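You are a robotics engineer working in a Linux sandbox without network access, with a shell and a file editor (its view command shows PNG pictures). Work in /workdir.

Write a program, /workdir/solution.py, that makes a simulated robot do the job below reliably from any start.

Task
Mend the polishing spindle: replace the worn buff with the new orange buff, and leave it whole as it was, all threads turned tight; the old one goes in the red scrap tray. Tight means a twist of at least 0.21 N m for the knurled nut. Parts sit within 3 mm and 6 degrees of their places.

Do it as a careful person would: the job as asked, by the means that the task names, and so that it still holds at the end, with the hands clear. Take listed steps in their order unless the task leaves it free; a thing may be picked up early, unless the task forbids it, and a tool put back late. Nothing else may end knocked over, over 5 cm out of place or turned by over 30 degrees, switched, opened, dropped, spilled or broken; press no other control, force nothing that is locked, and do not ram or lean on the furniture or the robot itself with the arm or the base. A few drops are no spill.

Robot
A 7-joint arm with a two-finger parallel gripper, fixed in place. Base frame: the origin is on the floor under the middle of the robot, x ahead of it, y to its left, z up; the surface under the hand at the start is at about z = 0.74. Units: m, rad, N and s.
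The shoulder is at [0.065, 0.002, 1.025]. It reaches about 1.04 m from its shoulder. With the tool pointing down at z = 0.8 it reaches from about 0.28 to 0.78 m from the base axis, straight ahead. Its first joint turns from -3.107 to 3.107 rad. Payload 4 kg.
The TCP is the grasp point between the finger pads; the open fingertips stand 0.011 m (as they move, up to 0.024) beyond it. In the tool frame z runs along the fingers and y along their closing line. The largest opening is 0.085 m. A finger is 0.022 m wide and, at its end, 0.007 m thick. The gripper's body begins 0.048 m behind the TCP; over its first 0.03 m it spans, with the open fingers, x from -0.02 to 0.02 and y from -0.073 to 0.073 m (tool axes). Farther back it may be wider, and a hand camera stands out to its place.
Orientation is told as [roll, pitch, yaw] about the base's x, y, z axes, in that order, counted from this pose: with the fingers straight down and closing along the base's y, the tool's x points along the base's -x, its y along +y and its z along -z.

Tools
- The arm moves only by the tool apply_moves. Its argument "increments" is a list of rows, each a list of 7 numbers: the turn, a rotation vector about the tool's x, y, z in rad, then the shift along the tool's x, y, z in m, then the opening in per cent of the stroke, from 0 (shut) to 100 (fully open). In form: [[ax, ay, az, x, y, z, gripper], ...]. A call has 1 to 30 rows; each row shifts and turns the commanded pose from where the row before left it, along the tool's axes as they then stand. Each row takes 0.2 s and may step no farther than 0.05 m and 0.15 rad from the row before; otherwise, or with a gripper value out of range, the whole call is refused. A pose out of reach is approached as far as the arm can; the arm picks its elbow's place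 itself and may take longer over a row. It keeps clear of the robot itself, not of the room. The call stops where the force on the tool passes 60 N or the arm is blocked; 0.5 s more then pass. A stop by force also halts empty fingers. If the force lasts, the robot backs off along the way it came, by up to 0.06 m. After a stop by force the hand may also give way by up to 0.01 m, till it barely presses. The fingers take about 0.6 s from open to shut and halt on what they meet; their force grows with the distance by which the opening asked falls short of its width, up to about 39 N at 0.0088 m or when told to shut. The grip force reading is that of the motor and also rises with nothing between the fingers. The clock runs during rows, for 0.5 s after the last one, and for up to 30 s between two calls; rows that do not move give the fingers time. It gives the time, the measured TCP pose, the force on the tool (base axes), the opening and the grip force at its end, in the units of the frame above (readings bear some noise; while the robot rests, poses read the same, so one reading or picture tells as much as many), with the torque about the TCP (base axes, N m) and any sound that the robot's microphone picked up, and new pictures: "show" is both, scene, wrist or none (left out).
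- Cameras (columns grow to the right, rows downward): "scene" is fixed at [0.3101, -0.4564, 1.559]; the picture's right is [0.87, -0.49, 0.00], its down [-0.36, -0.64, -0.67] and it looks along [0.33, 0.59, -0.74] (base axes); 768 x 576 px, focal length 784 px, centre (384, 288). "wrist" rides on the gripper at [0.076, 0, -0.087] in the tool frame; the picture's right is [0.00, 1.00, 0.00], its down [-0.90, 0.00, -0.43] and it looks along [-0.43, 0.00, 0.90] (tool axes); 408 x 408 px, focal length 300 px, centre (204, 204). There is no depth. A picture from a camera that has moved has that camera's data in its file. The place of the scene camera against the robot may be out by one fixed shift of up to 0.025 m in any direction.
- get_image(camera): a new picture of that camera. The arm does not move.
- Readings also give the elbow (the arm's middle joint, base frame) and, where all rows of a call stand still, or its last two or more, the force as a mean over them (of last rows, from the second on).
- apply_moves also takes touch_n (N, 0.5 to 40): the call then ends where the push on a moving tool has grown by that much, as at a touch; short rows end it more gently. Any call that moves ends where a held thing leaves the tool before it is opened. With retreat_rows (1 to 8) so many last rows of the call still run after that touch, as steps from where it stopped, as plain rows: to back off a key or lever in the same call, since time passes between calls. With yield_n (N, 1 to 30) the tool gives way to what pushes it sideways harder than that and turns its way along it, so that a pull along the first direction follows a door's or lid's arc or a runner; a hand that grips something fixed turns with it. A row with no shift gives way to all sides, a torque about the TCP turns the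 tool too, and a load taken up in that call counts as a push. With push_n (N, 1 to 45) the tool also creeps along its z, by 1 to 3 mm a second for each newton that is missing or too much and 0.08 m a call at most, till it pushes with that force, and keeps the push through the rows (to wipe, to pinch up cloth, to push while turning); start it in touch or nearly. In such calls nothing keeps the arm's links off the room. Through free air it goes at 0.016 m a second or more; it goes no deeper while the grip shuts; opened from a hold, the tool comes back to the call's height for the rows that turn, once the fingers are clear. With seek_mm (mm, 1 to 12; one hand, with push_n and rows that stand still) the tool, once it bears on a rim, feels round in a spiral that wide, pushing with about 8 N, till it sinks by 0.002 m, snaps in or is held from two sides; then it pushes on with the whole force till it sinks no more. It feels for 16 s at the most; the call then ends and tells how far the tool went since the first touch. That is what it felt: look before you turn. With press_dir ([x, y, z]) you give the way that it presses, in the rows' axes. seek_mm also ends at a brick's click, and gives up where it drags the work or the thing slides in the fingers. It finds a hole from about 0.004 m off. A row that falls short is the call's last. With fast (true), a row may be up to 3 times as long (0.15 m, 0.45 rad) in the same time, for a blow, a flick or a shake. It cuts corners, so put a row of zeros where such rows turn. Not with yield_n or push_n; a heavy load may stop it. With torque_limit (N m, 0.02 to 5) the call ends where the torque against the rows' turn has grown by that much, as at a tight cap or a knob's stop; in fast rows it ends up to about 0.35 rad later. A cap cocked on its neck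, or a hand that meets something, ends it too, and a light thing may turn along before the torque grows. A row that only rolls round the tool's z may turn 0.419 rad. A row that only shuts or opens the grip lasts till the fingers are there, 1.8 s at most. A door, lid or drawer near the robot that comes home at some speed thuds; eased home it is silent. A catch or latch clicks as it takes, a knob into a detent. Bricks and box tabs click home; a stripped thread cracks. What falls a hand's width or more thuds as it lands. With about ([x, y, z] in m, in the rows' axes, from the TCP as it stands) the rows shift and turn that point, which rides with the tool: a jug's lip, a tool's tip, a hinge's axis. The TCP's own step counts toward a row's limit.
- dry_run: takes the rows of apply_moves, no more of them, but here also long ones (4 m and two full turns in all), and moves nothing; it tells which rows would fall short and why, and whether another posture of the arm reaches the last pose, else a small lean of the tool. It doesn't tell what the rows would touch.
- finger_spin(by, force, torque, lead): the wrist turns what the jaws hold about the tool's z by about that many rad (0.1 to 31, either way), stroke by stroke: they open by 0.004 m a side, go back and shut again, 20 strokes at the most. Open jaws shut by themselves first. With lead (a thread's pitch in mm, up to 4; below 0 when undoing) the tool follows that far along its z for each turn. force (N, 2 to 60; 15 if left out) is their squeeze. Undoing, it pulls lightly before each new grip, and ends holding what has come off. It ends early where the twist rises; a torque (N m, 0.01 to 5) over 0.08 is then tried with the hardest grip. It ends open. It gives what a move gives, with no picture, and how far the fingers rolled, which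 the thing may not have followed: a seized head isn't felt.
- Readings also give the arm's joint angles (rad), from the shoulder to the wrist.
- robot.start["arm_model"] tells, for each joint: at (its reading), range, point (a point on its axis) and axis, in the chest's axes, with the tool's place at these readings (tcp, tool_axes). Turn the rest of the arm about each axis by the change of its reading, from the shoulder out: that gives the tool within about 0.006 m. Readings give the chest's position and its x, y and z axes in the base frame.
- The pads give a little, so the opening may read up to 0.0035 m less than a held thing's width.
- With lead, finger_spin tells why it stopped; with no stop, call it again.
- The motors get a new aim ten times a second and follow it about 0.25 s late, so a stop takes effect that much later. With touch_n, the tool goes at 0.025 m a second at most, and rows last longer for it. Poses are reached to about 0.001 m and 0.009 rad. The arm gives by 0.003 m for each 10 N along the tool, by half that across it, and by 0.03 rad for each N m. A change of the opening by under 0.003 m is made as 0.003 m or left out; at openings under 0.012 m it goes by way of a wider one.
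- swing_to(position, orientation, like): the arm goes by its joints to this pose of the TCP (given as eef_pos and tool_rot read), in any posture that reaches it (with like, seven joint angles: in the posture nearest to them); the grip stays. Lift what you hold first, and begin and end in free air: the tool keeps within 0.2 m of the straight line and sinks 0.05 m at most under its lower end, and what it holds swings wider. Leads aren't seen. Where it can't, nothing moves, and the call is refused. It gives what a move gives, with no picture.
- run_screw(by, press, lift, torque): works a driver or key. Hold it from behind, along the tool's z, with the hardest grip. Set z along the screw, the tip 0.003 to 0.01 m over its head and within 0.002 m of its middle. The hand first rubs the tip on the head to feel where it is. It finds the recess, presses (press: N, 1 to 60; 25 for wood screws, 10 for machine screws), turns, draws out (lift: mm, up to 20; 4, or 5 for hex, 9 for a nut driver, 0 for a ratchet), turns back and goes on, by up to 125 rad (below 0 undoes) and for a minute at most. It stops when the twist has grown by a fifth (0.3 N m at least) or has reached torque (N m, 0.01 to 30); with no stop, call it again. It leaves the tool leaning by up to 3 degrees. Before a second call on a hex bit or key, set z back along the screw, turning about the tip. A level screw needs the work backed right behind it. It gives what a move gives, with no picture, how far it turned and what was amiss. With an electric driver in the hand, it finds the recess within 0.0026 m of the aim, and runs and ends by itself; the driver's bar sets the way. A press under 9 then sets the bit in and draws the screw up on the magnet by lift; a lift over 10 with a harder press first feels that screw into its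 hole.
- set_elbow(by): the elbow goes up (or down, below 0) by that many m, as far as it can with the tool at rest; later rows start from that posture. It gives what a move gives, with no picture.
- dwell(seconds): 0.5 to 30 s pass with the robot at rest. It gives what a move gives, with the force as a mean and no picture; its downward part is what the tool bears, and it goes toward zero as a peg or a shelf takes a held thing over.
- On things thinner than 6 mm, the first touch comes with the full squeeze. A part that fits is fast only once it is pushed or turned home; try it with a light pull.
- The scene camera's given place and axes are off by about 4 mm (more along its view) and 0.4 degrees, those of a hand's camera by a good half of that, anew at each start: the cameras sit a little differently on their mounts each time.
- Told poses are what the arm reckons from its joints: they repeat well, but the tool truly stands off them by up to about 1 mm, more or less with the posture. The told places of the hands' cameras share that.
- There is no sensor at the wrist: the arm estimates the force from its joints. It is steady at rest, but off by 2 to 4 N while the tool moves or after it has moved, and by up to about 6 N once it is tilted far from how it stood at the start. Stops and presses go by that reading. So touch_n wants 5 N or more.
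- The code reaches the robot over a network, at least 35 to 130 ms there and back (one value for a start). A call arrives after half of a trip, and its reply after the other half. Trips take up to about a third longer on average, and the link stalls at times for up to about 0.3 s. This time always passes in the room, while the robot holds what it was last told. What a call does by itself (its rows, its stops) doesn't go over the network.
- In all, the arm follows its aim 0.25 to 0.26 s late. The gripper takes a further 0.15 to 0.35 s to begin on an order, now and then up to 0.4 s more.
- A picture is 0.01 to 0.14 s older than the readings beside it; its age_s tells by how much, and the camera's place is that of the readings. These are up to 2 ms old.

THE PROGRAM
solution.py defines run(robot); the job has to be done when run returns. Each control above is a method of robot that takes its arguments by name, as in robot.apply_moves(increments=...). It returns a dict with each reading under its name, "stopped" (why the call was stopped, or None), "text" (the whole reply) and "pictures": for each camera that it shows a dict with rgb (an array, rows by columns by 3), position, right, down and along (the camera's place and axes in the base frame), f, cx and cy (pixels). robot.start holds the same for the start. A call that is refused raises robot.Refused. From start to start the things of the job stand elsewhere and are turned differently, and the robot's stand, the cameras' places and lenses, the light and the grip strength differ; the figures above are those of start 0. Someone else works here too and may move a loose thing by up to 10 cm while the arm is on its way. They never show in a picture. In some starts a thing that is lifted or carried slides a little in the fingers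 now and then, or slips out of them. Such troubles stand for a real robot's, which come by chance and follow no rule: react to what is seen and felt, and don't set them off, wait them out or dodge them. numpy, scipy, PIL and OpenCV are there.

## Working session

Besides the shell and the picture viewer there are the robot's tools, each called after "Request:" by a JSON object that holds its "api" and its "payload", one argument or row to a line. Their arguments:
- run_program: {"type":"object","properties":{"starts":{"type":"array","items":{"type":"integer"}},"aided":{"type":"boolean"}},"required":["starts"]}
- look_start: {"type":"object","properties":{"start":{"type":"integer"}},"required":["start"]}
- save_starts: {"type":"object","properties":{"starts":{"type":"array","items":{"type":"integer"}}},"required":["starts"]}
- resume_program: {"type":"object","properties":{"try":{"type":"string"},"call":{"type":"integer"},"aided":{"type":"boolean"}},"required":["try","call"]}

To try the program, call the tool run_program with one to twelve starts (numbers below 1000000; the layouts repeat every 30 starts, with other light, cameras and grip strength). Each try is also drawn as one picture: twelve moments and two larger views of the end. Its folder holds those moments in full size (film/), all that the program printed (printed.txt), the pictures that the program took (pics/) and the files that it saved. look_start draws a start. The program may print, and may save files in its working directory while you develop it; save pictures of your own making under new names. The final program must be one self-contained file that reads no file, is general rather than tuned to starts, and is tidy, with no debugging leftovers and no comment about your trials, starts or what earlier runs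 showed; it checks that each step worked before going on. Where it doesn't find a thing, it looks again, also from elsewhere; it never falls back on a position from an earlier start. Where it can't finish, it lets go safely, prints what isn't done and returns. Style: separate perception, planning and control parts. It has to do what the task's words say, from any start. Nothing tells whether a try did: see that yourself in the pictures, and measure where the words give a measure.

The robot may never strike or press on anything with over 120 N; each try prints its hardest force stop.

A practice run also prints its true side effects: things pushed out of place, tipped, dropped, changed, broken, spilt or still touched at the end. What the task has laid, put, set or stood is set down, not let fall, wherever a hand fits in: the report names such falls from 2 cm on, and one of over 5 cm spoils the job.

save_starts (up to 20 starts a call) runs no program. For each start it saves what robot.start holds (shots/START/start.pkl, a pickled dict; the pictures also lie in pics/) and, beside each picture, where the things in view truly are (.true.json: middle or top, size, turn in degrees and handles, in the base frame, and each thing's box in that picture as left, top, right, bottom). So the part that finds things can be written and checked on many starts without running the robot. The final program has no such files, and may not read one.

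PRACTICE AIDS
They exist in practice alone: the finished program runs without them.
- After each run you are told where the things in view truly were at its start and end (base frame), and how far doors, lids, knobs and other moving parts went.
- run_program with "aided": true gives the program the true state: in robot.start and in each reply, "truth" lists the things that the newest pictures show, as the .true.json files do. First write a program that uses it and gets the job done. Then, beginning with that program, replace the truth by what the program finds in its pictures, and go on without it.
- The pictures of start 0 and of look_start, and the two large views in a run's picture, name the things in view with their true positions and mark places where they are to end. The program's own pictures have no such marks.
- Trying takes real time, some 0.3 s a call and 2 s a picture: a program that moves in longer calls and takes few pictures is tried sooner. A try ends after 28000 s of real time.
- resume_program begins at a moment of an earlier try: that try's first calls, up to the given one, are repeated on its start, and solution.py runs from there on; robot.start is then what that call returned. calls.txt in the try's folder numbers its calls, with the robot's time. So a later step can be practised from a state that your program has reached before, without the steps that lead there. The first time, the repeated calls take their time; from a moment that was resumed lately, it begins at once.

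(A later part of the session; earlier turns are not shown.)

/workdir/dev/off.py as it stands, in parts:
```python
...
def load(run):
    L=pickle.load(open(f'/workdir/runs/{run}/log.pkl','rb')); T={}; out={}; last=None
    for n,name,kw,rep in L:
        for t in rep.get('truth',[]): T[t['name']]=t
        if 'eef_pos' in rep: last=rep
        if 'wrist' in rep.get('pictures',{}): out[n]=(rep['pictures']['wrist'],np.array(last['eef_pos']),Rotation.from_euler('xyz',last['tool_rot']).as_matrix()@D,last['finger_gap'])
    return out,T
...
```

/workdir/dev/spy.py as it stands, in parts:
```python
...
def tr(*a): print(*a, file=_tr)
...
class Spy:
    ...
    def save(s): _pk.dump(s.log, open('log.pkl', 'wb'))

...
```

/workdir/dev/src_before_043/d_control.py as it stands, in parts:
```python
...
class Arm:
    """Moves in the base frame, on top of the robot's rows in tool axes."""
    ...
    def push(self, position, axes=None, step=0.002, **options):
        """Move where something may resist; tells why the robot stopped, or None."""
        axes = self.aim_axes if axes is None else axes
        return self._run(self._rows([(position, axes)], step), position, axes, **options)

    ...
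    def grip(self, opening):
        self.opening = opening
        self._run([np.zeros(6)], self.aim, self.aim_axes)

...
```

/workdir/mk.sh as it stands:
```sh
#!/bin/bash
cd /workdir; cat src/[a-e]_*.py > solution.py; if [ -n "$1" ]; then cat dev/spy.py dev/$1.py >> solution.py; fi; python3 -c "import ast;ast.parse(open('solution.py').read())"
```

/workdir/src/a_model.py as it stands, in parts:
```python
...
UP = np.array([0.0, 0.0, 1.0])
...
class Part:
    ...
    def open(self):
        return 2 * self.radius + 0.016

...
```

```bash
cd /workdir; tail -50 runs/047_start46/trace.txt | cut -c1-220; cat dev/spy.py
```

```text
#179 t313 apply n1 {'touch_n': 6} p[0.4028, 0.0993, 0.7678] F[-2.1, -1.2, 6.0] Tz0.33 g25.9/41.6 
#180 t314 apply n1 {'touch_n': 6} p[0.4027, 0.0993, 0.7678] F[-1.6, -1.1, -0.1] Tz0.28 g25.9/41.5 stopped in row 1: TOUCH; the commanded pose now lies on the row's line, as far along as the tool got
>> let_go upper spacer
#181 t315 apply n1  p[0.4027, 0.0992, 0.7678] F[-1.6, -1.2, -0.6] Tz0.30 g41.4/0.1 
#182 t318 apply n10  p[0.4034, 0.0991, 0.9644] F[-2.1, -0.2, -2.0] Tz0.40 g41.4/0.1 
>> take_off yellow buff
>> grip_on_rod yellow buff 0.822
#183 t319 apply n4  p[0.5433, 0.1131, 0.963] F[-1.7, -0.5, -1.5] Tz0.13 g68.8/0.1 
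>> feel_rod
#184 t320 apply n3  p[0.5429, 0.1162, 0.906] F[-1.5, -1.8, 0.4] Tz0.33 g68.8/0.1 
#185 t322 apply n1  p[0.5417, 0.1153, 0.906] F[-4.7, 0.3, 0.9] Tz-0.06 g9.6/41.7 
#186 t323 apply n1  p[0.5432, 0.1163, 0.9062] F[-1.9, 0.6, -1.2] Tz0.22 g68.1/0.1 
#187 t324 apply n1  p[0.5408, 0.1151, 0.9059] F[-0.9, -0.4, -2.0] Tz0.18 g68.1/0.2 
#188 t326 apply n1  p[0.5415, 0.1154, 0.9062] F[1.3, 0.6, -1.1] Tz0.42 g9.6/42.0 
#189 t327 apply n1  p[0.5412, 0.1148, 0.9059] F[-2.1, -0.7, -1.9] Tz0.29 g68.1/0.0 
#190 t330 apply n13 {'touch_n': 9} p[0.5418, 0.114, 0.8578] F[-1.1, -0.1, 0.1] Tz0.21 g68.1/0.0 
#191 t331 apply n2 {'touch_n': 9} p[0.5424, 0.1125, 0.8523] F[-0.4, -0.2, -0.5] Tz0.14 g68.1/0.1 
#192 t332 apply n2 {'touch_n': 9} p[0.5427, 0.1124, 0.8455] F[-1.8, 0.2, -1.0] Tz0.26 g68.1/0.1 
#193 t333 apply n2 {'touch_n': 9} p[0.5427, 0.1133, 0.8395] F[-2.6, 0.1, -0.5] Tz0.34 g68.1/0.1 
#194 t334 apply n1  p[0.5424, 0.1139, 0.8405] F[-1.8, -0.3, -1.5] Tz0.45 g44.0/23.4 
#195 t335 apply n1  p[0.543, 0.1133, 0.8396] F[-0.3, 0.0, -0.9] Tz0.22 g48.5/9.1 stopped in row 1: LEFT
#196 t336 apply n1  p[0.5429, 0.1133, 0.8396] F[-1.7, 0.4, -1.7] Tz0.26 g68.4/0.0 
#197 t338 apply n1  p[0.5433, 0.1132, 0.8393] F[-2.8, 0.7, -1.5] Tz0.17 g48.8/2.0 stopped in row 1: LEFT
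#198 t339 apply n1  p[0.5433, 0.1132, 0.8393] F[-2.4, 0.9, -1.5] Tz0.19 g48.8/2.6 
#199 t340 apply n1  p[0.5433, 0.1132, 0.8394] F[-2.2, 1.0, -1.4] Tz0.19 g68.8/0.1 
#200 t341 apply n1  p[0.5429, 0.1134, 0.8398] F[-3.5, 1.4, 1.0] Tz0.15 g45.1/28.1 
#201 t342 apply n1  p[0.5436, 0.1126, 0.8389] F[-2.2, -1.6, -0.8] Tz0.30 g49.2/2.3 stopped in row 1: LEFT
#202 t343 apply n1  p[0.5437, 0.1126, 0.839] F[-1.7, -1.0, -0.6] Tz0.30 g68.8/0.0 
#203 t345 apply n1  p[0.5439, 0.1122, 0.8384] F[-0.6, -0.9, -0.7] Tz0.11 g48.8/2.2 stopped in row 1: LEFT
#204 t346 apply n1  p[0.5439, 0.1122, 0.8384] F[-0.3, -0.6, -0.5] Tz0.13 g48.8/3.0 
#205 t347 apply n1  p[0.5439, 0.1122, 0.8384] F[-0.1, -0.3, -0.5] Tz0.12 g68.8/0.0 
#206 t349 apply n1  p[0.5441, 0.1119, 0.838] F[-3.1, 0.0, -0.4] Tz0.26 g48.8/1.7 stopped in row 1: LEFT
#207 t350 apply n1  p[0.544, 0.1119, 0.838] F[-2.9, 0.3, -0.4] Tz0.26 g48.8/2.7 
#208 t351 apply n1  p[0.5441, 0.1119, 0.838] F[-2.6, 0.5, -0.3] Tz0.28 g68.8/0.1 
#209 t353 apply n1  p[0.5443, 0.1115, 0.8375] F[-2.8, -0.4, -0.2] Tz0.24 g49.2/2.5 stopped in row 1: LEFT
#210 t354 apply n1  p[0.5443, 0.1115, 0.8375] F[-2.6, 0.0, -0.4] Tz0.23 g48.8/1.9 
#211 t355 apply n1  p[0.5443, 0.1115, 0.8375] F[-2.2, 0.2, -0.2] Tz0.23 g68.8/0.0 
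#212 t357 apply n1  p[0.5446, 0.1112, 0.8369] F[-2.1, -1.1, -1.0] Tz0.24 g49.2/2.2 stopped in row 1: LEFT
#213 t358 apply n1  p[0.5445, 0.1112, 0.8369] F[-1.8, -0.8, -1.2] Tz0.26 g48.8/2.4 
#214 t359 apply n1  p[0.5445, 0.1112, 0.8369] F[-1.7, -0.6, -1.2] Tz0.29 g68.8/0.0 
#215 t361 apply n1  p[0.5446, 0.1111, 0.8363] F[-2.1, 0.4, -1.3] Tz0.20 g48.8/1.9 stopped in row 1: LEFT
#216 t362 apply n1  p[0.5446, 0.111, 0.8363] F[-1.8, 0.7, -1.2] Tz0.20 g48.8/2.3 
#217 t363 apply n1  p[0.5446, 0.1111, 0.8364] F[-1.5, 1.0, -1.1] Tz0.18 g68.8/0.0 
#218 t366 apply n1  p[0.5448, 0.1107, 0.8358] F[-2.1, -1.2, -2.5] Tz0.19 g48.8/2.1 stopped in row 1: LEFT
#219 t366 apply n1  p[0.5447, 0.1108, 0.8358] F[-1.5, -0.8, -2.5] Tz0.19 g48.8/2.2 
#220 t367 apply n1  p[0.5447, 0.1108, 0.8359] F[-1.3, -0.7, -2.4] Tz0.21 g68.4/0.0 
<< grip_on_rod False
>> clear_hands
#221 t368 apply n1  p[0.5447, 0.1108, 0.8359] F[-1.3, -0.6, -2.5] Tz0.19 g85.1/0.1 
#222 t370 apply n5  p[0.5446, 0.1103, 1.0142] F[-1.7, 1.3, -1.5] Tz0.05 g85.1/0.0 


# ================================================================== DEV HARNESS
import pickle as _pk
_tr = open('trace.txt', 'w', buffering=1)
def tr(*a): print(*a, file=_tr)
np.set_printoptions(suppress=True, linewidth=200, precision=4)
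class Spy:
    def __init__(s, robot, verbose=True):
        s.r = robot; s.start = robot.start; s.Refused = robot.Refused; s.log = []; s.verbose = verbose; s.truth = {}; s.n = 0; s.watch = None
        s.note(robot.start)
    def note(s, rep):
        s.seen = [t['name'] for t in rep.get('truth') or []]
        for t in rep.get('truth') or []: s.truth[t['name']] = t
    def __getattr__(s, name):
        f = getattr(s.r, name)
        def call(**kw):
            s.n += 1
            try: rep = f(**kw)
            except s.Refused as e:
                tr('#%d' % s.n, name, 'REFUSED', e); raise
            s.note(rep); s.log.append((s.n, name, kw, rep))
            if s.verbose and 'eef_pos' in rep:
                extra = [l[:160].replace('; the commanded pose is now the measured one', '').replace('the force on the tool changed by as much as was asked', 'TOUCH').replace('the held thing left the tool', 'LEFT') for l in rep['text'].split('\n') if l and not l.startswith(('t:', 'eef', 'tool_rot', 'contact', 'torque', 'finger_', 'joint', 'elbow', 'chest', 'mean force', 'picture', 'truth'))]
                extra += ['%s%s t%d' % (n[:6], t.get('centre'), t.get('tilt', 0)) for n, t in s.truth.items() if s.watch and s.watch in n and t.get('size', [0])[0] < 0.06 and n in s.seen]
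                o = {k: v for k, v in kw.items() if k not in ('increments', 'show', 'position', 'orientation', 'like')}
                tr('#%d t%.0f %s n%d %s p%s F%s Tz%.2f g%.1f/%.1f %s' % (s.n, rep['t'], name[:5], len(kw.get('increments', [])), o or '', rep['eef_pos'], rep['contact_force'], rep['torque'][2], rep['finger_gap'] * 1e3, rep['finger_force'], ' | '.join(extra)))
            return rep
        return call
    def save(s): _pk.dump(s.log, open('log.pkl', 'wb'))

def _wrap(cls, names):
    for n in names:
        def mk(f, n):
            def g(self, *a, **k):
                if a and hasattr(a[0], 'name'): self.arm.robot.watch = {'new buff': 'orange', 'upper spacer': 'spacer', 'lower spacer': 'spacer'}.get(a[0].name, a[0].name)
                tr('>>', n, *[getattr(x, 'name', x if np.ndim(x) < 2 else '') for x in a])
                r = f(self, *a, **k)
                if r is not None and not isinstance(r, (View, list)): tr('<<', n, r)
                return r
            return g
        if hasattr(cls, n): setattr(cls, n, mk(getattr(cls, n), n))
_wrap(Job, [n for n in vars(Job) if not n.startswith('_') and n not in ('steps', 'travel', 'rod_axes', 'search', 'survey', 'sight_cap', 'close_on', 'straddle_nut')])
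_fc = fit_circle
def fit_circle(view, guess, z, radius, *a):
    r = _fc(view, guess, z, radius, *a); tr('   fit r%.1f z%.3f' % (radius * 1e3, z), 'at', r[0], 'moved', ((r[0] - guess) * 1e3).round(1), 'r%.2f s%.2f' % (r[1] * 1e3, r[2])); return r
```

```bash
cd /workdir; grep -n 'take_off knurled' runs/047_start45/trace.txt; awk '/take_off knurled/,/take_off white/' runs/047_start45/trace.txt | cut -c1-200 | tail -75; python3 - <<'E'
import pickle
log=pickle.load(open('runs/047_start45/log.pkl','rb'))
for n,name,kw,rep in log:
    if name=='finger_spin' and n<556: print(n,kw,rep['text'],'\n')
E
```

```text
42:>> take_off knurled nut
>> take_posture
#113 t224 swing n0  p[0.6003, 0.0005, 1.0792] F[-2.0, -1.6, 1.1] Tz-0.01 g85.1/0.1 
#114 t226 apply n9  p[0.5286, 0.0333, 0.9646] F[-2.1, 2.2, 2.5] Tz0.06 g46.5/0.0 
#115 t228 apply n4  p[0.5288, 0.0349, 0.8279] F[-1.6, 1.5, 2.8] Tz0.07 g46.5/0.1 
   fit r15.0 z0.752 at [0.5313 0.0288] moved [-0.7  0.8] r15.03 s1.00
   fit r15.0 z0.752 at [0.5313 0.0288] moved [-0.7  0.8] r15.03 s1.00
#117 t230 apply n1  p[0.5284, 0.0344, 0.7968] F[-2.7, 0.0, 1.3] Tz0.22 g46.5/0.1 
   fit r15.0 z0.752 at [0.5309 0.0292] moved [ 0.9 -0.8] r15.01 s0.93
   fit r15.0 z0.752 at [0.5309 0.0292] moved [ 0.9 -0.8] r15.01 s0.93
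<< locate (array([0.5309, 0.0292]), array([0., 0., 1.]))
>> pick knurled nut [0.5309 0.0292] 
#119 t231 apply n1  p[0.5288, 0.0351, 0.7869] F[-4.0, 2.8, 1.7] Tz0.28 g46.5/0.0 
#120 t232 apply n3 {'touch_n': 7} p[0.5276, 0.0344, 0.7766] F[-2.6, 0.3, 1.3] Tz0.13 g46.5/0.1 
#121 t234 apply n3 {'touch_n': 7} p[0.5286, 0.0356, 0.7668] F[-3.7, -0.2, 1.8] Tz0.32 g46.5/0.1 
#122 t235 apply n1  p[0.5287, 0.0356, 0.7668] F[-3.8, -0.2, 2.0] Tz0.31 g30.1/34.7 
#123 t237 apply n3  p[0.5279, 0.0347, 0.8072] F[-1.8, 1.4, 1.4] Tz0.05 g30.1/34.0 
<< pick True
>> park knurled nut
>> set_down knurled nut [0.638 0.134] 0.7
#124 t238 apply n7  p[0.5279, 0.0341, 0.9641] F[-2.3, 1.4, 1.7] Tz0.02 g30.1/34.5 
#125 t240 apply n6  p[0.6348, 0.1397, 0.9633] F[-4.1, 1.7, 0.1] Tz0.07 g30.1/34.6 
#126 t242 apply n7  p[0.6348, 0.1391, 0.7964] F[-2.9, 1.1, 0.9] Tz0.24 g30.1/34.6 
#127 t244 apply n8 {'touch_n': 6} p[0.6346, 0.1395, 0.7667] F[-2.8, 0.6, 3.3] Tz0.33 g30.1/34.1 
>> let_go knurled nut
#128 t246 apply n1  p[0.6347, 0.1395, 0.7667] F[-2.7, 0.4, 3.1] Tz0.32 g45.8/0.1 
#129 t248 apply n10  p[0.6339, 0.1391, 0.9642] F[-2.6, 1.3, -0.2] Tz0.05 g45.8/0.1 
>> locate knurled nut
#130 t250 apply n4  p[0.6356, 0.1392, 0.8269] F[-0.6, 0.1, 1.7] Tz0.09 g45.8/0.2 
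   fit r15.0 z0.752 at [0.6383 0.1336] moved [ 0.3 -0.4] r14.99 s0.98
   fit r15.0 z0.752 at [0.6383 0.1336] moved [ 0.3 -0.4] r14.99 s0.98
#132 t251 apply n1  p[0.6344, 0.1393, 0.798] F[-2.5, 1.4, 0.1] Tz0.14 g45.8/0.1 
   fit r15.0 z0.752 at [0.6384 0.1338] moved [ 0.4 -0.2] r15.01 s0.94
   fit r15.0 z0.752 at [0.6384 0.1338] moved [ 0.4 -0.2] r15.01 s0.94
<< locate (array([0.6384, 0.1338]), array([0., 0., 1.]))
>> pick knurled nut [0.6384 0.1338] 
#134 t252 apply n1  p[0.6347, 0.1391, 0.787] F[-3.0, 0.9, 2.0] Tz0.18 g45.8/0.1 
#135 t253 apply n3 {'touch_n': 7} p[0.635, 0.1394, 0.7763] F[-1.1, -0.1, 2.3] Tz0.20 g45.8/0.1 
#136 t254 apply n3 {'touch_n': 7} p[0.634, 0.1394, 0.767] F[-3.2, 1.4, 2.1] Tz0.20 g45.8/0.0 
#137 t256 apply n1  p[0.634, 0.1393, 0.7678] F[-3.8, 0.6, 1.9] Tz0.23 g30.1/34.9 
#138 t257 apply n3  p[0.6345, 0.1395, 0.8061] F[-2.2, 1.6, 1.2] Tz0.08 g30.1/34.5 
<< pick True
>> park knurled nut
>> set_down knurled nut [0.638 0.134] 0.7
#139 t258 apply n1  p[0.6351, 0.1398, 0.7973] F[-1.7, 0.6, 2.1] Tz0.05 g30.1/35.1 
#140 t260 apply n8 {'touch_n': 6} p[0.6341, 0.14, 0.7678] F[-4.4, 0.5, 5.8] Tz0.29 g30.1/34.4 
#141 t261 apply n1 {'touch_n': 6} p[0.6341, 0.14, 0.7678] F[-4.7, 0.6, 7.4] Tz0.30 g30.1/34.6 
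#142 t261 apply n1 {'touch_n': 6} p[0.6341, 0.14, 0.7678] F[-5.9, 0.4, 10.9] Tz0.31 g30.1/35.2 
#143 t262 apply n1 {'touch_n': 6} p[0.6341, 0.14, 0.7678] F[-7.0, 0.3, 14.5] Tz0.31 g30.1/35.0 
>> let_go knurled nut
#144 t264 apply n1  p[0.6348, 0.1397, 0.768] F[-2.6, 0.6, 2.5] Tz0.14 g45.8/0.0 
#145 t267 apply n11  p[0.6357, 0.1392, 0.9645] F[-3.1, 0.7, 0.8] Tz0.13 g45.8/0.1 
>> take_off steel flange
>> grip_on_rod steel flange 0.868
#146 t269 apply n5  p[0.6938, -0.0343, 0.9636] F[-1.8, 1.1, 0.8] Tz0.12 g53.9/0.1 
#147 t273 apply n12 {'touch_n': 9} p[0.6942, -0.0354, 0.917] F[-3.3, 0.1, 1.8] Tz0.28 g53.9/0.1 
#148 t274 apply n2 {'touch_n': 9} p[0.6938, -0.0349, 0.9102] F[-1.7, 0.7, 0.8] Tz0.03 g53.9/0.0 
#149 t275 apply n2 {'touch_n': 9} p[0.6939, -0.035, 0.9049] F[-2.8, 1.6, 1.9] Tz0.13 g53.9/0.1 
#150 t276 apply n2 {'touch_n': 9} p[0.6933, -0.0349, 0.8992] F[-2.9, 1.2, 1.3] Tz0.26 g53.9/0.2 
#151 t277 apply n1  p[0.6933, -0.035, 0.8992] F[-2.8, 1.2, 1.6] Tz0.26 g21.3/35.3 
<< grip_on_rod True
>> lift_off_rod steel flange
#152 t278 apply n4 {'touch_n': 20} p[0.6943, -0.0348, 0.9109] F[-3.3, -0.9, 0.9] Tz0.15 g21.3/35.1 
#153 t280 apply n4 {'touch_n': 20} p[0.6935, -0.0342, 0.9229] F[-2.4, 0.3, 0.6] Tz-0.01 g21.3/34.6 
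#154 t281 apply n4 {'touch_n': 20} p[0.6938, -0.0345, 0.935] F[-1.0, 0.1, 1.2] Tz-0.06 g21.3/34.5 
#155 t282 apply n2 {'touch_n': 20} p[0.6937, -0.0356, 0.9419] F[-2.8, 1.6, 0.9] Tz0.01 g21.3/35.2 
#156 t283 apply n1  p[0.6946, -0.036, 0.9622] F[-2.9, 0.7, 0.4] Tz0.19 g21.3/34.6 
>> park steel flange
>> set_down steel flange [0.558 0.15 ] 0.7
#157 t286 apply n10  p[0.554, 0.155, 0.9642] F[-3.0, 0.2, 1.4] Tz0.32 g21.3/34.6 
#158 t288 apply n7  p[0.5543, 0.1557, 0.8011] F[-4.3, 0.4, 1.3] Tz0.25 g21.3/35.0 
#159 t290 apply n8 {'touch_n': 6} p[0.554, 0.1556, 0.7711] F[-2.0, 1.0, 3.6] Tz0.11 g21.3/34.5 
>> let_go steel flange
#160 t291 apply n1  p[0.554, 0.1556, 0.771] F[-2.3, 1.1, 3.0] Tz0.10 g54.2/0.1 
#161 t294 apply n10  p[0.5537, 0.1563, 0.9644] F[-3.2, 2.0, 1.4] Tz-0.02 g54.2/0.1 
>> take_off white buff
546 {'by': 31, 'force': 15, 'torque': 0.36, 'lead': 1.5} t: 862.5
eef_pos: [0.6956, -0.0397, 0.9173]
tool_rot: [0.004, -0.007, -3.026]
contact_force: [-0.2, -1.7, 3.1]
mean force: [0.59, -1.54, 2.28]
torque: [0.33, -0.06, 0.1]
finger_gap: 0.0095
finger_force: 35.2
joint angles: [-0.075, 0.904, -0.031, 0.855, 0.028, 1.391, 0.164]
elbow: [0.389, -0.03, 1.2851]
chest position: [-0.0002, -0.0, 1.0248]
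chest axes: [[1.0, 0.0, 0.0001], [0.0, 1.0, 0.0], [-0.0001, 0.0, 1.0]]
fingers rolled: 9.25
strokes: 4
stopped: the grip shut on nothing 

550 {'by': 30.44911184307751, 'force': 15, 'torque': 0.36, 'lead': 1.5} t: 878.4
eef_pos: [0.6956, -0.0401, 0.9173]
tool_rot: [-0.002, 0.002, 2.796]
contact_force: [-0.7, -1.7, 1.7]
mean force: [-0.53, -1.83, 1.67]
torque: [0.28, -0.18, 0.04]
finger_gap: 0.0171
finger_force: 0.0
joint angles: [-0.042, 0.892, 0.063, 0.876, -0.051, 1.372, -0.253]
elbow: [0.3871, -0.0191, 1.2889]
chest position: [-0.0001, -0.0, 1.0248]
chest axes: [[1.0, 0.0, 0.0], [0.0, 1.0, 0.0], [0.0, 0.0, 1.0]]
fingers rolled: 0.419
strokes: 2
stopped: the twist at the wrist rose to the torque asked for 

554 {'by': 30.03011184307751, 'force': 15, 'torque': 0.36, 'lead': 1.5} t: 919.0
eef_pos: [0.6961, -0.04, 0.9172]
tool_rot: [0.007, 0.004, 2.853]
contact_force: [0.1, -1.6, 0.7]
mean force: [0.07, -1.54, 0.71]
torque: [0.27, -0.07, 0.04]
finger_gap: 0.0171
finger_force: 0.0
joint angles: [-0.042, 0.895, 0.054, 0.871, -0.035, 1.375, -0.206]
elbow: [0.3879, -0.0191, 1.288]
chest position: [-0.0001, -0.0, 1.0248]
chest axes: [[1.0, 0.0, 0.0], [0.0, 1.0, 0.0], [0.0, 0.0, 1.0]]
fingers rolled: 2.915
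strokes: 5
stopped: the twist at the wrist rose to the torque asked for 
```

View /workdir/runs/047_start45/film.png

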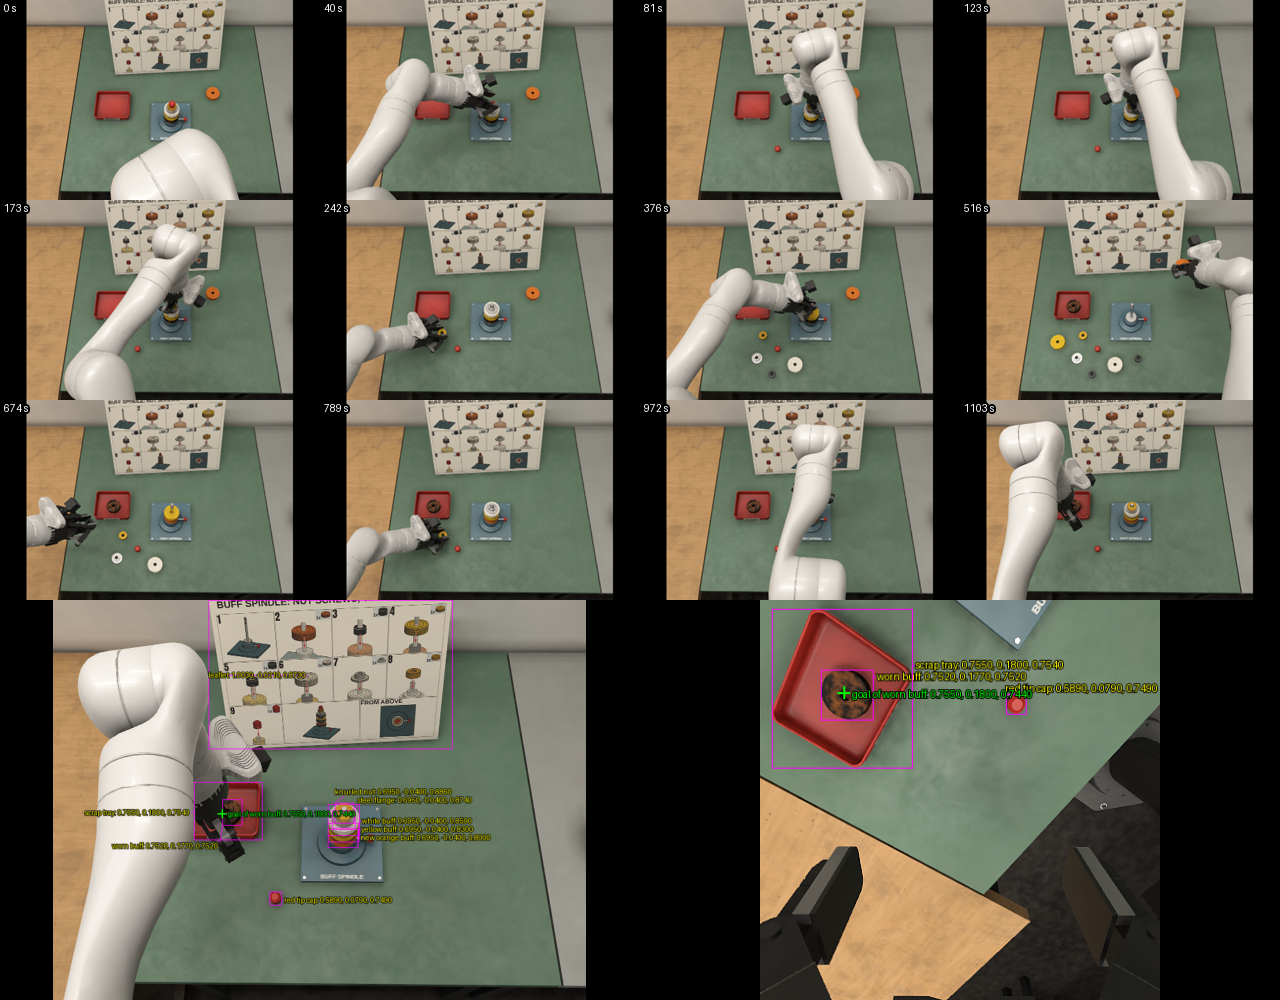

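```bash
cd /workdir; cat > dev/t10.py <<'E'
def run(robot):
    spy = Spy(robot); spy.watch = 'nut'
    def see():
        r = spy.get_image(camera='wrist'); tr([ (t['name'], t.get('centre'), t.get('turn'), t.get('tilt')) for t in r.get('truth', []) if 'nut' in t['name'] or 'flange' in t['name']])
        r = spy.get_image(camera='scene'); tr([ t for t in r.get('truth', []) if 'nut' in t['name']])
    see()
    spy.finger_spin(by=31, force=15, torque=0.36, lead=1.5)
    see()
    spy.save()
E
./mk.sh t10; sed -n 540,548p runs/047_start45/calls.txt | cut -c1-200
```

```text
540 803.1 s apply_moves
541 803.2 s get_image
542 805.8 s apply_moves
543 807.0 s apply_moves
544 807.7 s apply_moves
545 808.5 s apply_moves
546 862.5 s finger_spin
547 863.9 s apply_moves
548 865.2 s apply_moves
```

Request:
{"api": "resume_program", "payload": {
  "try": "047_start45",
  "call": 545,
  "aided": true
}}

```text
start 45: the program ran to its end; ended at 830 s after 5 calls; force stops 0; side effects: none; picture: runs/048_start45/film.png
truly, at the start (base frame, m): new orange buff middle [0.809, -0.203, 0.748], turned -109.0 degrees; yellow buff middle [0.695, -0.04, 0.83], turned -90.0 degrees; white buff middle [0.695, -0.04, 0.86], turned -90.0 degrees; steel flange middle [0.695, -0.04, 0.874], turned -90.0 degrees; knurled nut middle [0.695, -0.04, 0.887], turned -90.0 degrees; red tip cap middle [0.695, -0.04, 0.905], turned -90.0 degrees; worn buff middle [0.695, -0.04, 0.8], turned -90.0 degrees; red scrap tray top [0.755, 0.18, 0.744], turned -90.0 degrees
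truly, at the end (base frame, m): new orange buff middle [0.695, -0.04, 0.8], turned -70.0 degrees; yellow buff middle [0.695, -0.04, 0.83], turned -87.0 degrees; white buff middle [0.695, -0.04, 0.859], turned -89.0 degrees; steel flange middle [0.695, -0.041, 0.874], turned -91.0 degrees; knurled nut middle [0.694, -0.04, 0.886], turned 149.0 degrees; red tip cap middle [0.589, 0.079, 0.749], turned -79.0 degrees; worn buff middle [0.752, 0.177, 0.752], turned -73.0 degrees; red scrap tray top [0.755, 0.18, 0.744], turned -90.0 degrees; scrap tray middle [0.755, 0.18, 0.754], turned -90.0 degrees; leaflet middle [1.003, -0.021, 0.873], turned -86.0 degrees
```

```bash
cd /workdir; cat runs/048_start45/trace.txt | cut -c1-600; ls runs/048_start45/pics; grep -h -A12 '>> let_go knurled' runs/047_start4[2-4]/trace.txt | grep -B6 -A6 tighten | cut -c1-200; ls runs/047_start45/pics | tail -8
```

```text
[('steel flange', [0.695, -0.041, 0.874], None, 0), ('knurled nut', [0.694, -0.04, 0.887], None, 180)]
[{'name': 'knurled nut', 'centre': [0.694, -0.04, 0.887], 'size': [0.03, 0.03, 0.012], 'yaw': -79.0, 'tilt': 180, 'foot_top_z': [0.88, 0.893]}]
#3 t830 finge n0 {'by': 31, 'force': 15, 'torque': 0.36, 'lead': 1.5} p[0.6953, -0.0404, 0.9177] F[-1.5, -0.5, -0.5] Tz-0.04 g9.1/34.9 fingers rolled: 2.356 | strokes: 2 | stopped: the grip shut on nothing | knurle[0.694, -0.04, 0.886] t180
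[('steel flange', [0.695, -0.041, 0.874], None, 0), ('knurled nut', [0.694, -0.04, 0.886], None, 180)]
[{'name': 'knurled nut', 'centre': [0.694, -0.04, 0.886], 'size': [0.03, 0.03, 0.012], 'yaw': 149.0, 'tilt': 180, 'foot_top_z': [0.88, 0.892]}]
599_wrist.json
599_wrist.png
600_scene.json
600_scene.png
602_wrist.json
602_wrist.png
603_scene.json
603_scene.png
<< grip_on_rod True
--
>> let_go knurled nut
#465 t675 apply n1  p[0.6932, -0.0345, 0.9169] F[-1.3, 0.4, 3.1] Tz0.27 g46.7/0.0 
#466 t676 apply n3  p[0.6926, -0.0348, 0.9644] F[-1.5, 0.5, 0.3] Tz0.38 g46.7/0.0 
   fit r15.0 z0.902 at [ 0.6951 -0.0406] moved [0.8 0.1] r15.98 s0.89
>> tighten_nut
#468 t679 apply n10  p[0.6943, -0.0405, 0.9643] F[-0.2, 0.5, 1.7] Tz0.20 g46.7/0.1 
#469 t680 apply n3  p[0.695, -0.0399, 0.9148] F[0.1, 1.4, 1.8] Tz-0.01 g46.7/0.0 
#470 t680 apply n1  p[0.694, -0.0412, 0.9137] F[-0.9, 0.6, 0.9] Tz0.18 g46.7/0.1 
#471 t744 finge n0 {'by': 31, 'force': 15, 'torque': 0.36, 'lead': 1.5} p[0.6949, -0.0404, 0.9109] F[-1.8, -0.1, 1.0] Tz0.24 g43.9/0.1 fingers rolled: 15.708 | strokes: 6
#472 t745 apply n1  p[0.6945, -0.0403, 0.9105] F[-0.5, 0.4, 1.1] Tz0.34 g43.9/0.0 
#473 t817 finge n0 {'by': 23.991111843077512, 'force': 15, 'torque': 0.36, 'lead': 1.5} p[0.695, -0.0402, 0.9074] F[-0.5, 0.1, 1.6] Tz0.15 g43.9/0.1 fingers rolled: 15.533 | strokes: 6
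--
>> lift_off_rod steel flange
--
>> let_go knurled nut
#451 t652 apply n1  p[0.6932, 0.0165, 0.9174] F[0.1, -1.0, -0.7] Tz-0.12 g46.5/0.1 
#452 t653 apply n3  p[0.6934, 0.0167, 0.9646] F[-0.6, -1.8, -2.5] Tz-0.32 g46.5/0.1 
   fit r15.0 z0.902 at [0.695  0.0096] moved [-0.5  0.4] r15.92 s0.93
>> tighten_nut
#454 t655 apply n10  p[0.6955, 0.0095, 0.9639] F[-0.5, -0.5, 0.2] Tz-0.05 g46.5/0.0 
#455 t657 apply n3  p[0.6958, 0.0095, 0.9141] F[-0.5, -2.2, 1.1] Tz-0.13 g46.5/0.0 
#456 t720 finge n0 {'by': 31, 'force': 15, 'torque': 0.36, 'lead': 1.5} p[0.6958, 0.0101, 0.911] F[-0.3, -1.1, 0.1] Tz-0.17 g44.0/0.1 fingers rolled: 15.708 | strokes: 6
#457 t720 apply n1  p[0.6952, 0.0096, 0.9102] F[0.2, -1.4, 0.2] Tz-0.26 g44.0/0.1 
#458 t792 finge n0 {'by': 23.991111843077512, 'force': 15, 'torque': 0.36, 'lead': 1.5} p[0.6953, 0.0098, 0.9069] F[-0.2, -0.3, 1.1] Tz-0.09 g44.0/0.1 fingers rolled: 15.533 | strokes: 6
#459 t793 apply n1  p[0.6952, 0.0091, 0.9068] F[0.1, -0.8, 0.8] Tz-0.17 g44.0/0.0 
--
>> lift_off_rod steel flange
--
>> let_go knurled nut
#521 t800 apply n1  p[0.6416, 0.0669, 0.9171] F[-2.2, 0.0, 1.0] Tz0.22 g46.3/0.0 
#522 t802 apply n3  p[0.6413, 0.0667, 0.9636] F[-0.2, -2.6, 0.6] Tz0.18 g46.3/0.0 
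   fit r15.0 z0.902 at [0.6441 0.0615] moved [-1.6  0.6] r15.98 s0.96
>> tighten_nut
#524 t804 apply n10  p[0.6458, 0.0612, 0.9645] F[0.6, 2.0, 1.6] Tz0.06 g46.3/0.1 
#525 t806 apply n3  p[0.6453, 0.0606, 0.9146] F[0.2, 0.2, 0.9] Tz0.07 g46.3/0.0 
#526 t870 finge n0 {'by': 31, 'force': 15, 'torque': 0.36, 'lead': 1.5} p[0.6453, 0.0596, 0.9108] F[1.1, 2.8, 0.5] Tz0.08 g44.8/0.0 fingers rolled: 15.708 | strokes: 6
#527 t870 apply n1  p[0.6459, 0.0609, 0.9103] F[0.3, 1.6, -0.5] Tz0.09 g44.8/0.1 
#528 t929 finge n0 {'by': 23.991111843077512, 'force': 15, 'torque': 0.36, 'lead': 1.5} p[0.6452, 0.0593, 0.9068] F[0.1, 1.1, -0.3] Tz0.08 g44.8/0.0 fingers rolled: 12.566 | strokes: 5
#529 t930 apply n1  p[0.6455, 0.0604, 0.9085] F[-1.1, 1.7, -0.2] Tz0.06 g44.8/0.0 
572_wrist.json
572_wrist.png
574_wrist.json
574_wrist.png
584_wrist.json
584_wrist.png
593_wrist.json
593_wrist.png
```

```bash
cd /workdir; grep -n -A14 '>> locate knurled' runs/047_start45/trace.txt | grep -E '^[0-9]+.(#|>>)' | cut -c1-60 | tail -30; python3 - <<'E'
import pickle,numpy as np,cv2,re
tiles=[]
for st in (45,42,43):
    log=pickle.load(open(f'runs/047_start{st}/log.pkl','rb'))
    t=open(f'runs/047_start{st}/trace.txt').read()
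    seg=t[t.index('>> put_on knurled'):t.index('>> tighten_nut')]
    ns=[int(x) for x in re.findall(r'^#(\d+)',seg,re.M)]
    row=[]
    for n,name,kw,rep in log:
        if name=='get_image' and ns[0]<=n<=ns[-1]+1:
            im=np.asarray(rep['pictures']['wrist']['rgb'])
            row.append(cv2.resize(im[240:400,124:284],(320,320),interpolation=cv2.INTER_CUBIC))
    tiles.append(np.hstack(row[-4:]))
cv2.imwrite('/tmp/nut.png',np.vstack(tiles)[...,::-1])
E
```

```text
123:>> locate knurled nut
124-#106 t210 apply n5  p[0.6946, -0.0412, 1.0446] F[-1.6, -
125-#107 t216 swing n0  p[0.4602, 0.1944, 1.1597] F[-0.7, -0
126-#109 t218 swing n0  p[0.4997, -0.0008, 1.16] F[-4.0, -0.
127-#111 t221 swing n0  p[0.4604, -0.195, 1.16] F[-1.7, 0.6,
128->> take_posture
129-#113 t224 swing n0  p[0.6003, 0.0005, 1.0792] F[-2.0, -1
130-#114 t226 apply n9  p[0.5286, 0.0333, 0.9646] F[-2.1, 2.
131-#115 t228 apply n4  p[0.5288, 0.0349, 0.8279] F[-1.6, 1.
134-#117 t230 apply n1  p[0.5284, 0.0344, 0.7968] F[-2.7, 0.
154:>> locate knurled nut
155-#130 t250 apply n4  p[0.6356, 0.1392, 0.8269] F[-0.6, 0.
158-#132 t251 apply n1  p[0.6344, 0.1393, 0.798] F[-2.5, 1.4
162->> pick knurled nut [0.6384 0.1338] 
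163-#134 t252 apply n1  p[0.6347, 0.1391, 0.787] F[-3.0, 0.9
164-#135 t253 apply n3 {'touch_n': 7} p[0.635, 0.1394, 0.776
165-#136 t254 apply n3 {'touch_n': 7} p[0.634, 0.1394, 0.767
166-#137 t256 apply n1  p[0.634, 0.1393, 0.7678] F[-3.8, 0.6
167-#138 t257 apply n3  p[0.6345, 0.1395, 0.8061] F[-2.2, 1.
697:>> locate knurled nut
698-#519 t781 apply n5  p[0.6337, 0.1392, 0.9633] F[-1.5, 0.
699-#520 t782 apply n4  p[0.6349, 0.1396, 0.8272] F[-2.8, 1.
702-#522 t784 apply n1  p[0.6333, 0.1391, 0.7966] F[-3.1, 0.
706->> pick knurled nut [0.6394 0.1333] 
707-#524 t785 apply n1  p[0.6366, 0.1394, 0.7869] F[-5.6, 0.
708-#525 t786 apply n3 {'touch_n': 7} p[0.6356, 0.1383, 0.77
709-#526 t787 apply n3 {'touch_n': 7} p[0.6359, 0.1388, 0.76
710-#527 t789 apply n1  p[0.6359, 0.1388, 0.7672] F[-2.6, 1.
711-#528 t790 apply n3  p[0.6355, 0.138, 0.807] F[-2.4, 0.1,
```

View /tmp/nut.png

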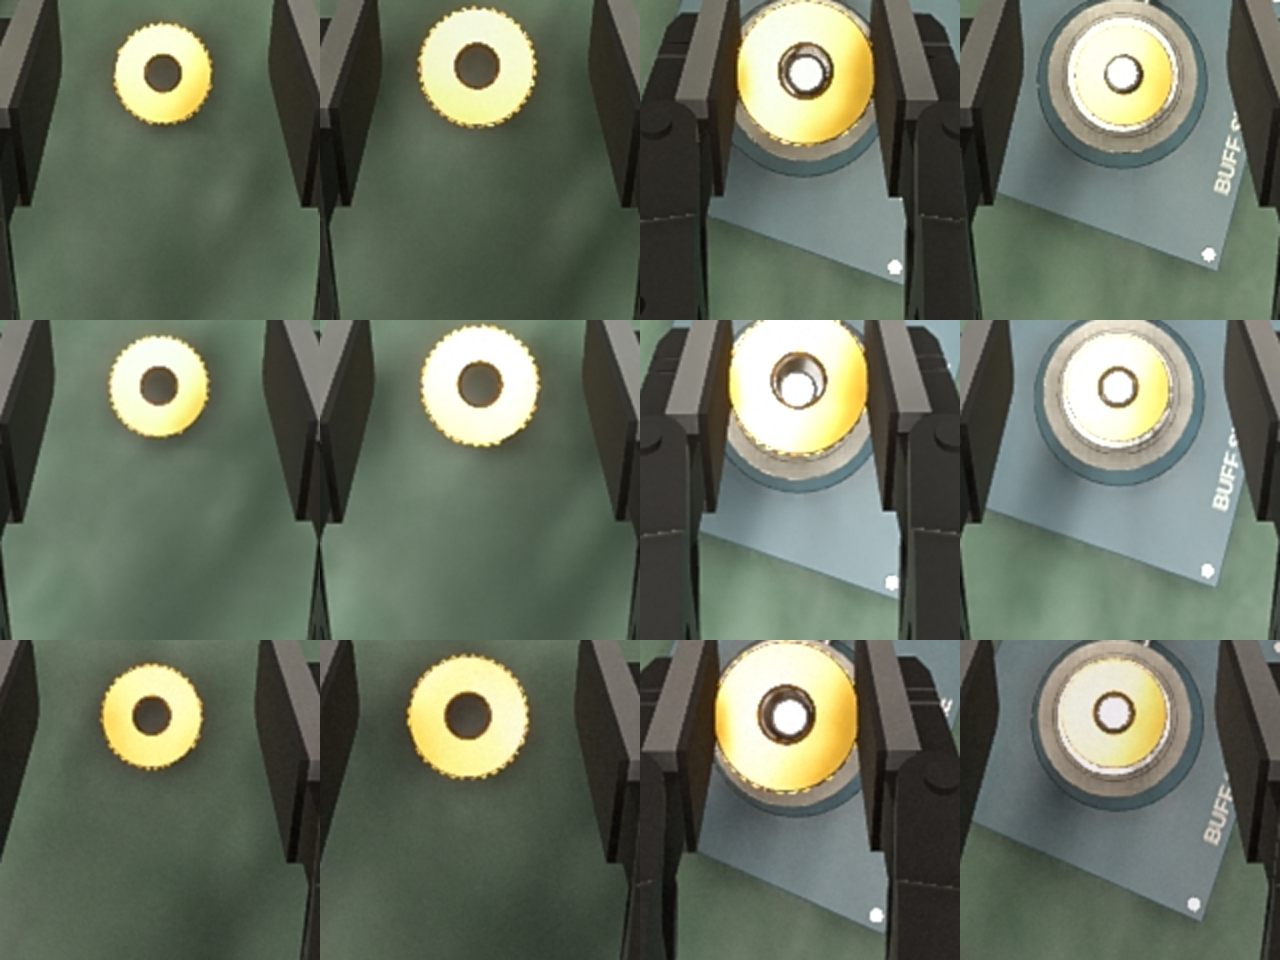

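```bash
cd /workdir; python3 - <<'E'
import pickle,glob,collections,numpy as np
C=collections.Counter(); ex=collections.defaultdict(list)
for d in sorted(glob.glob('runs/04[5-7]_start*')):
    try: log=pickle.load(open(d+'/log.pkl','rb'))
    except Exception as e: continue
    log=[l for l in log if l[1]=='apply_moves']
    g=[l[2]['increments'][-1][6]*0.85 for l in log]
    for i in range(1,len(log)-4):
        if abs(g[i]-47.6)<0.1 and g[i-1]>60:
            seq=[]
            for l,gg in zip(log[i:i+5],g[i:i+5]):
                if abs(gg-47.6)>0.1: break
                r=l[3]; seq.append('%.1f/%.1f%s%s'%(r['finger_gap']*1e3,r['finger_force'],'L'*bool(r['stopped']),'m'*bool(np.any(np.array(l[2]['increments'])[:,:6]))))
            key=(bool(log[i][3]['stopped']),log[i][3]['finger_force']>8,bool(log[i+1][3]['stopped']),log[i+1][3]['finger_force']>8)
            C[key]+=1; ex[key].append((d[5:],log[i][0],seq))
for k in C:
    print(k,C[k])
    for e in ex[k][::max(1,len(ex[k])//7)][:8]: print('   ',*e)
E
cat > dev/t10.py <<'E'
def run(robot):
    spy = Spy(robot); spy.watch = 'yellow'
    arm = Arm(spy)
    for k in range(4):
        arm.grip(0.068)
        for _ in range(5): arm.grip(0.0476)
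    for _ in range(6):
        arm.push(arm.aim + 0.012 * UP, step=0.004, touch_n=20)
    spy.get_image(camera='scene')
    arm.grip(0.0476)
    spy.save()
E
./mk.sh t10
```

```text
(False, False, False, False) 143
    046_start30 133 ['47.6/4.5', '47.6/3.8', '46.9/3.2m', '47.3/3.9Lm', '47.6/4.2m']
    046_start33 226 ['48.0/2.2', '48.0/2.1', '48.0/2.0m', '48.0/2.3m', '48.0/2.7m']
    046_start36 224 ['48.5/1.9', '48.5/2.5', '48.5/2.0m', '48.5/2.0m', '48.5/1.9m']
    046_start39 376 ['48.8/1.9', '48.5/1.9', '48.5/2.2m', '48.5/2.0m', '48.5/1.9m']
    047_start42 133 ['48.3/1.7', '48.3/2.0', '48.3/1.8m', '48.3/1.5m', '48.3/2.1m']
    047_start45 271 ['47.9/3.1', '47.9/2.5', '47.9/1.9m', '47.9/2.3m', '47.9/2.2m']
    047_start49 229 ['47.6/4.0', '47.6/3.4', '47.2/1.8Lm', '47.2/2.4m', '47.6/3.5m']
    047_start52 308 ['48.4/1.7', '48.4/1.6', '48.4/1.3m', '48.4/1.8m', '48.4/1.9m']
(False, True, True, False) 17
    046_start31 317 ['44.6/24.2', '48.5/2.8L']
    046_start31 323 ['46.9/19.0', '48.5/1.3L']
    046_start34 237 ['44.2/19.3', '49.3/1.1L']
    046_start34 243 ['47.7/10.0', '49.3/1.7L']
    046_start37 330 ['47.3/9.2', '48.7/1.5L']
    047_start44 174 ['46.3/26.9', '50.4/0.4L']
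    047_start46 200 ['45.1/28.1', '49.2/2.3L']
    047_start51 130 ['42.8/17.8', '48.0/1.9L']
(False, False, False, True) 1
    046_start32 188 ['48.4/1.8', '43.6/17.7']
(False, False, True, False) 9
    046_start32 243 ['48.4/1.9', '48.4/1.7L']
    046_start32 249 ['48.4/1.6', '48.0/2.4L']
    046_start37 260 ['48.0/0.1', '48.7/2.7L']
    047_start42 229 ['48.3/1.5', '53.1/2.7L']
    047_start48 129 ['48.5/2.0', '48.5/2.0L']
    047_start48 175 ['48.5/1.2', '57.8/0.0L']
    047_start52 185 ['48.8/0.9', '48.8/2.1L']
    047_start52 285 ['47.2/7.5', '49.1/0.2L']
(True, False, False, False) 26
    046_start32 246 ['48.4/2.0L', '48.0/2.0']
    046_start34 234 ['48.3/3.2L', '48.3/3.1']
    046_start38 131 ['48.8/2.1L', '48.5/1.8']
    046_start39 258 ['48.8/2.9L', '48.8/1.9']
    047_start42 226 ['48.1/2.1L', '48.1/2.1']
    047_start46 137 ['48.8/1.9L', '48.8/2.0']
    047_start46 203 ['48.8/2.2L', '48.8/3.0']
    047_start46 212 ['49.2/2.2L', '48.8/2.4']
(True, False, False, True) 2
    047_start46 131 ['49.2/1.5L', '48.8/10.9']
    047_start46 140 ['49.2/2.6L', '51.1/13.4']
(True, True, False, False) 1
    047_start46 143 ['48.8/8.7L', '48.1/3.3']
(False, True, True, True) 1
    047_start46 194 ['44.0/23.4', '48.5/9.1L']
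```

Request:
{"api": "resume_program", "payload": {
  "try": "047_start46",
  "call": 199,
  "aided": true
}}

```text
start 46: the program ran to its end; ended at 371 s after 32 calls; force stops 0; side effects: buff yellow is still touched; picture: runs/049_start46/film.png
truly, at the start (base frame, m): new orange buff middle [0.693, -0.056, 0.748], turned -17.0 degrees; yellow buff middle [0.545, 0.11, 0.83], turned -90.0 degrees; white buff middle [0.545, 0.11, 0.86], turned -90.0 degrees; steel flange middle [0.545, 0.11, 0.874], turned -90.0 degrees; knurled nut middle [0.545, 0.11, 0.887], turned -90.0 degrees; red tip cap middle [0.545, 0.11, 0.905], turned -90.0 degrees; worn buff middle [0.545, 0.11, 0.8], turned -90.0 degrees; red scrap tray top [0.605, 0.33, 0.744], turned -90.0 degrees
truly, at the end (base frame, m): new orange buff middle [0.693, -0.056, 0.748], turned -17.0 degrees; black spacer middle [0.545, 0.11, 0.815], turned -90.0 degrees; yellow buff middle [0.545, 0.11, 0.901], turned -90.0 degrees; black spacer middle [0.406, 0.095, 0.747], turned -89.0 degrees; white buff middle [0.453, 0.311, 0.748], turned -66.0 degrees; steel flange middle [0.396, 0.175, 0.746], turned -77.0 degrees; knurled nut middle [0.38, 0.263, 0.746], turned -112.0 degrees; red tip cap middle [0.445, 0.231, 0.749], turned -74.0 degrees; worn buff middle [0.545, 0.11, 0.8], turned -90.0 degrees; scrap tray middle [0.605, 0.33, 0.754], turned -90.0 degrees; leaflet middle [0.871, 0.133, 0.873], turned -93.0 degrees
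```

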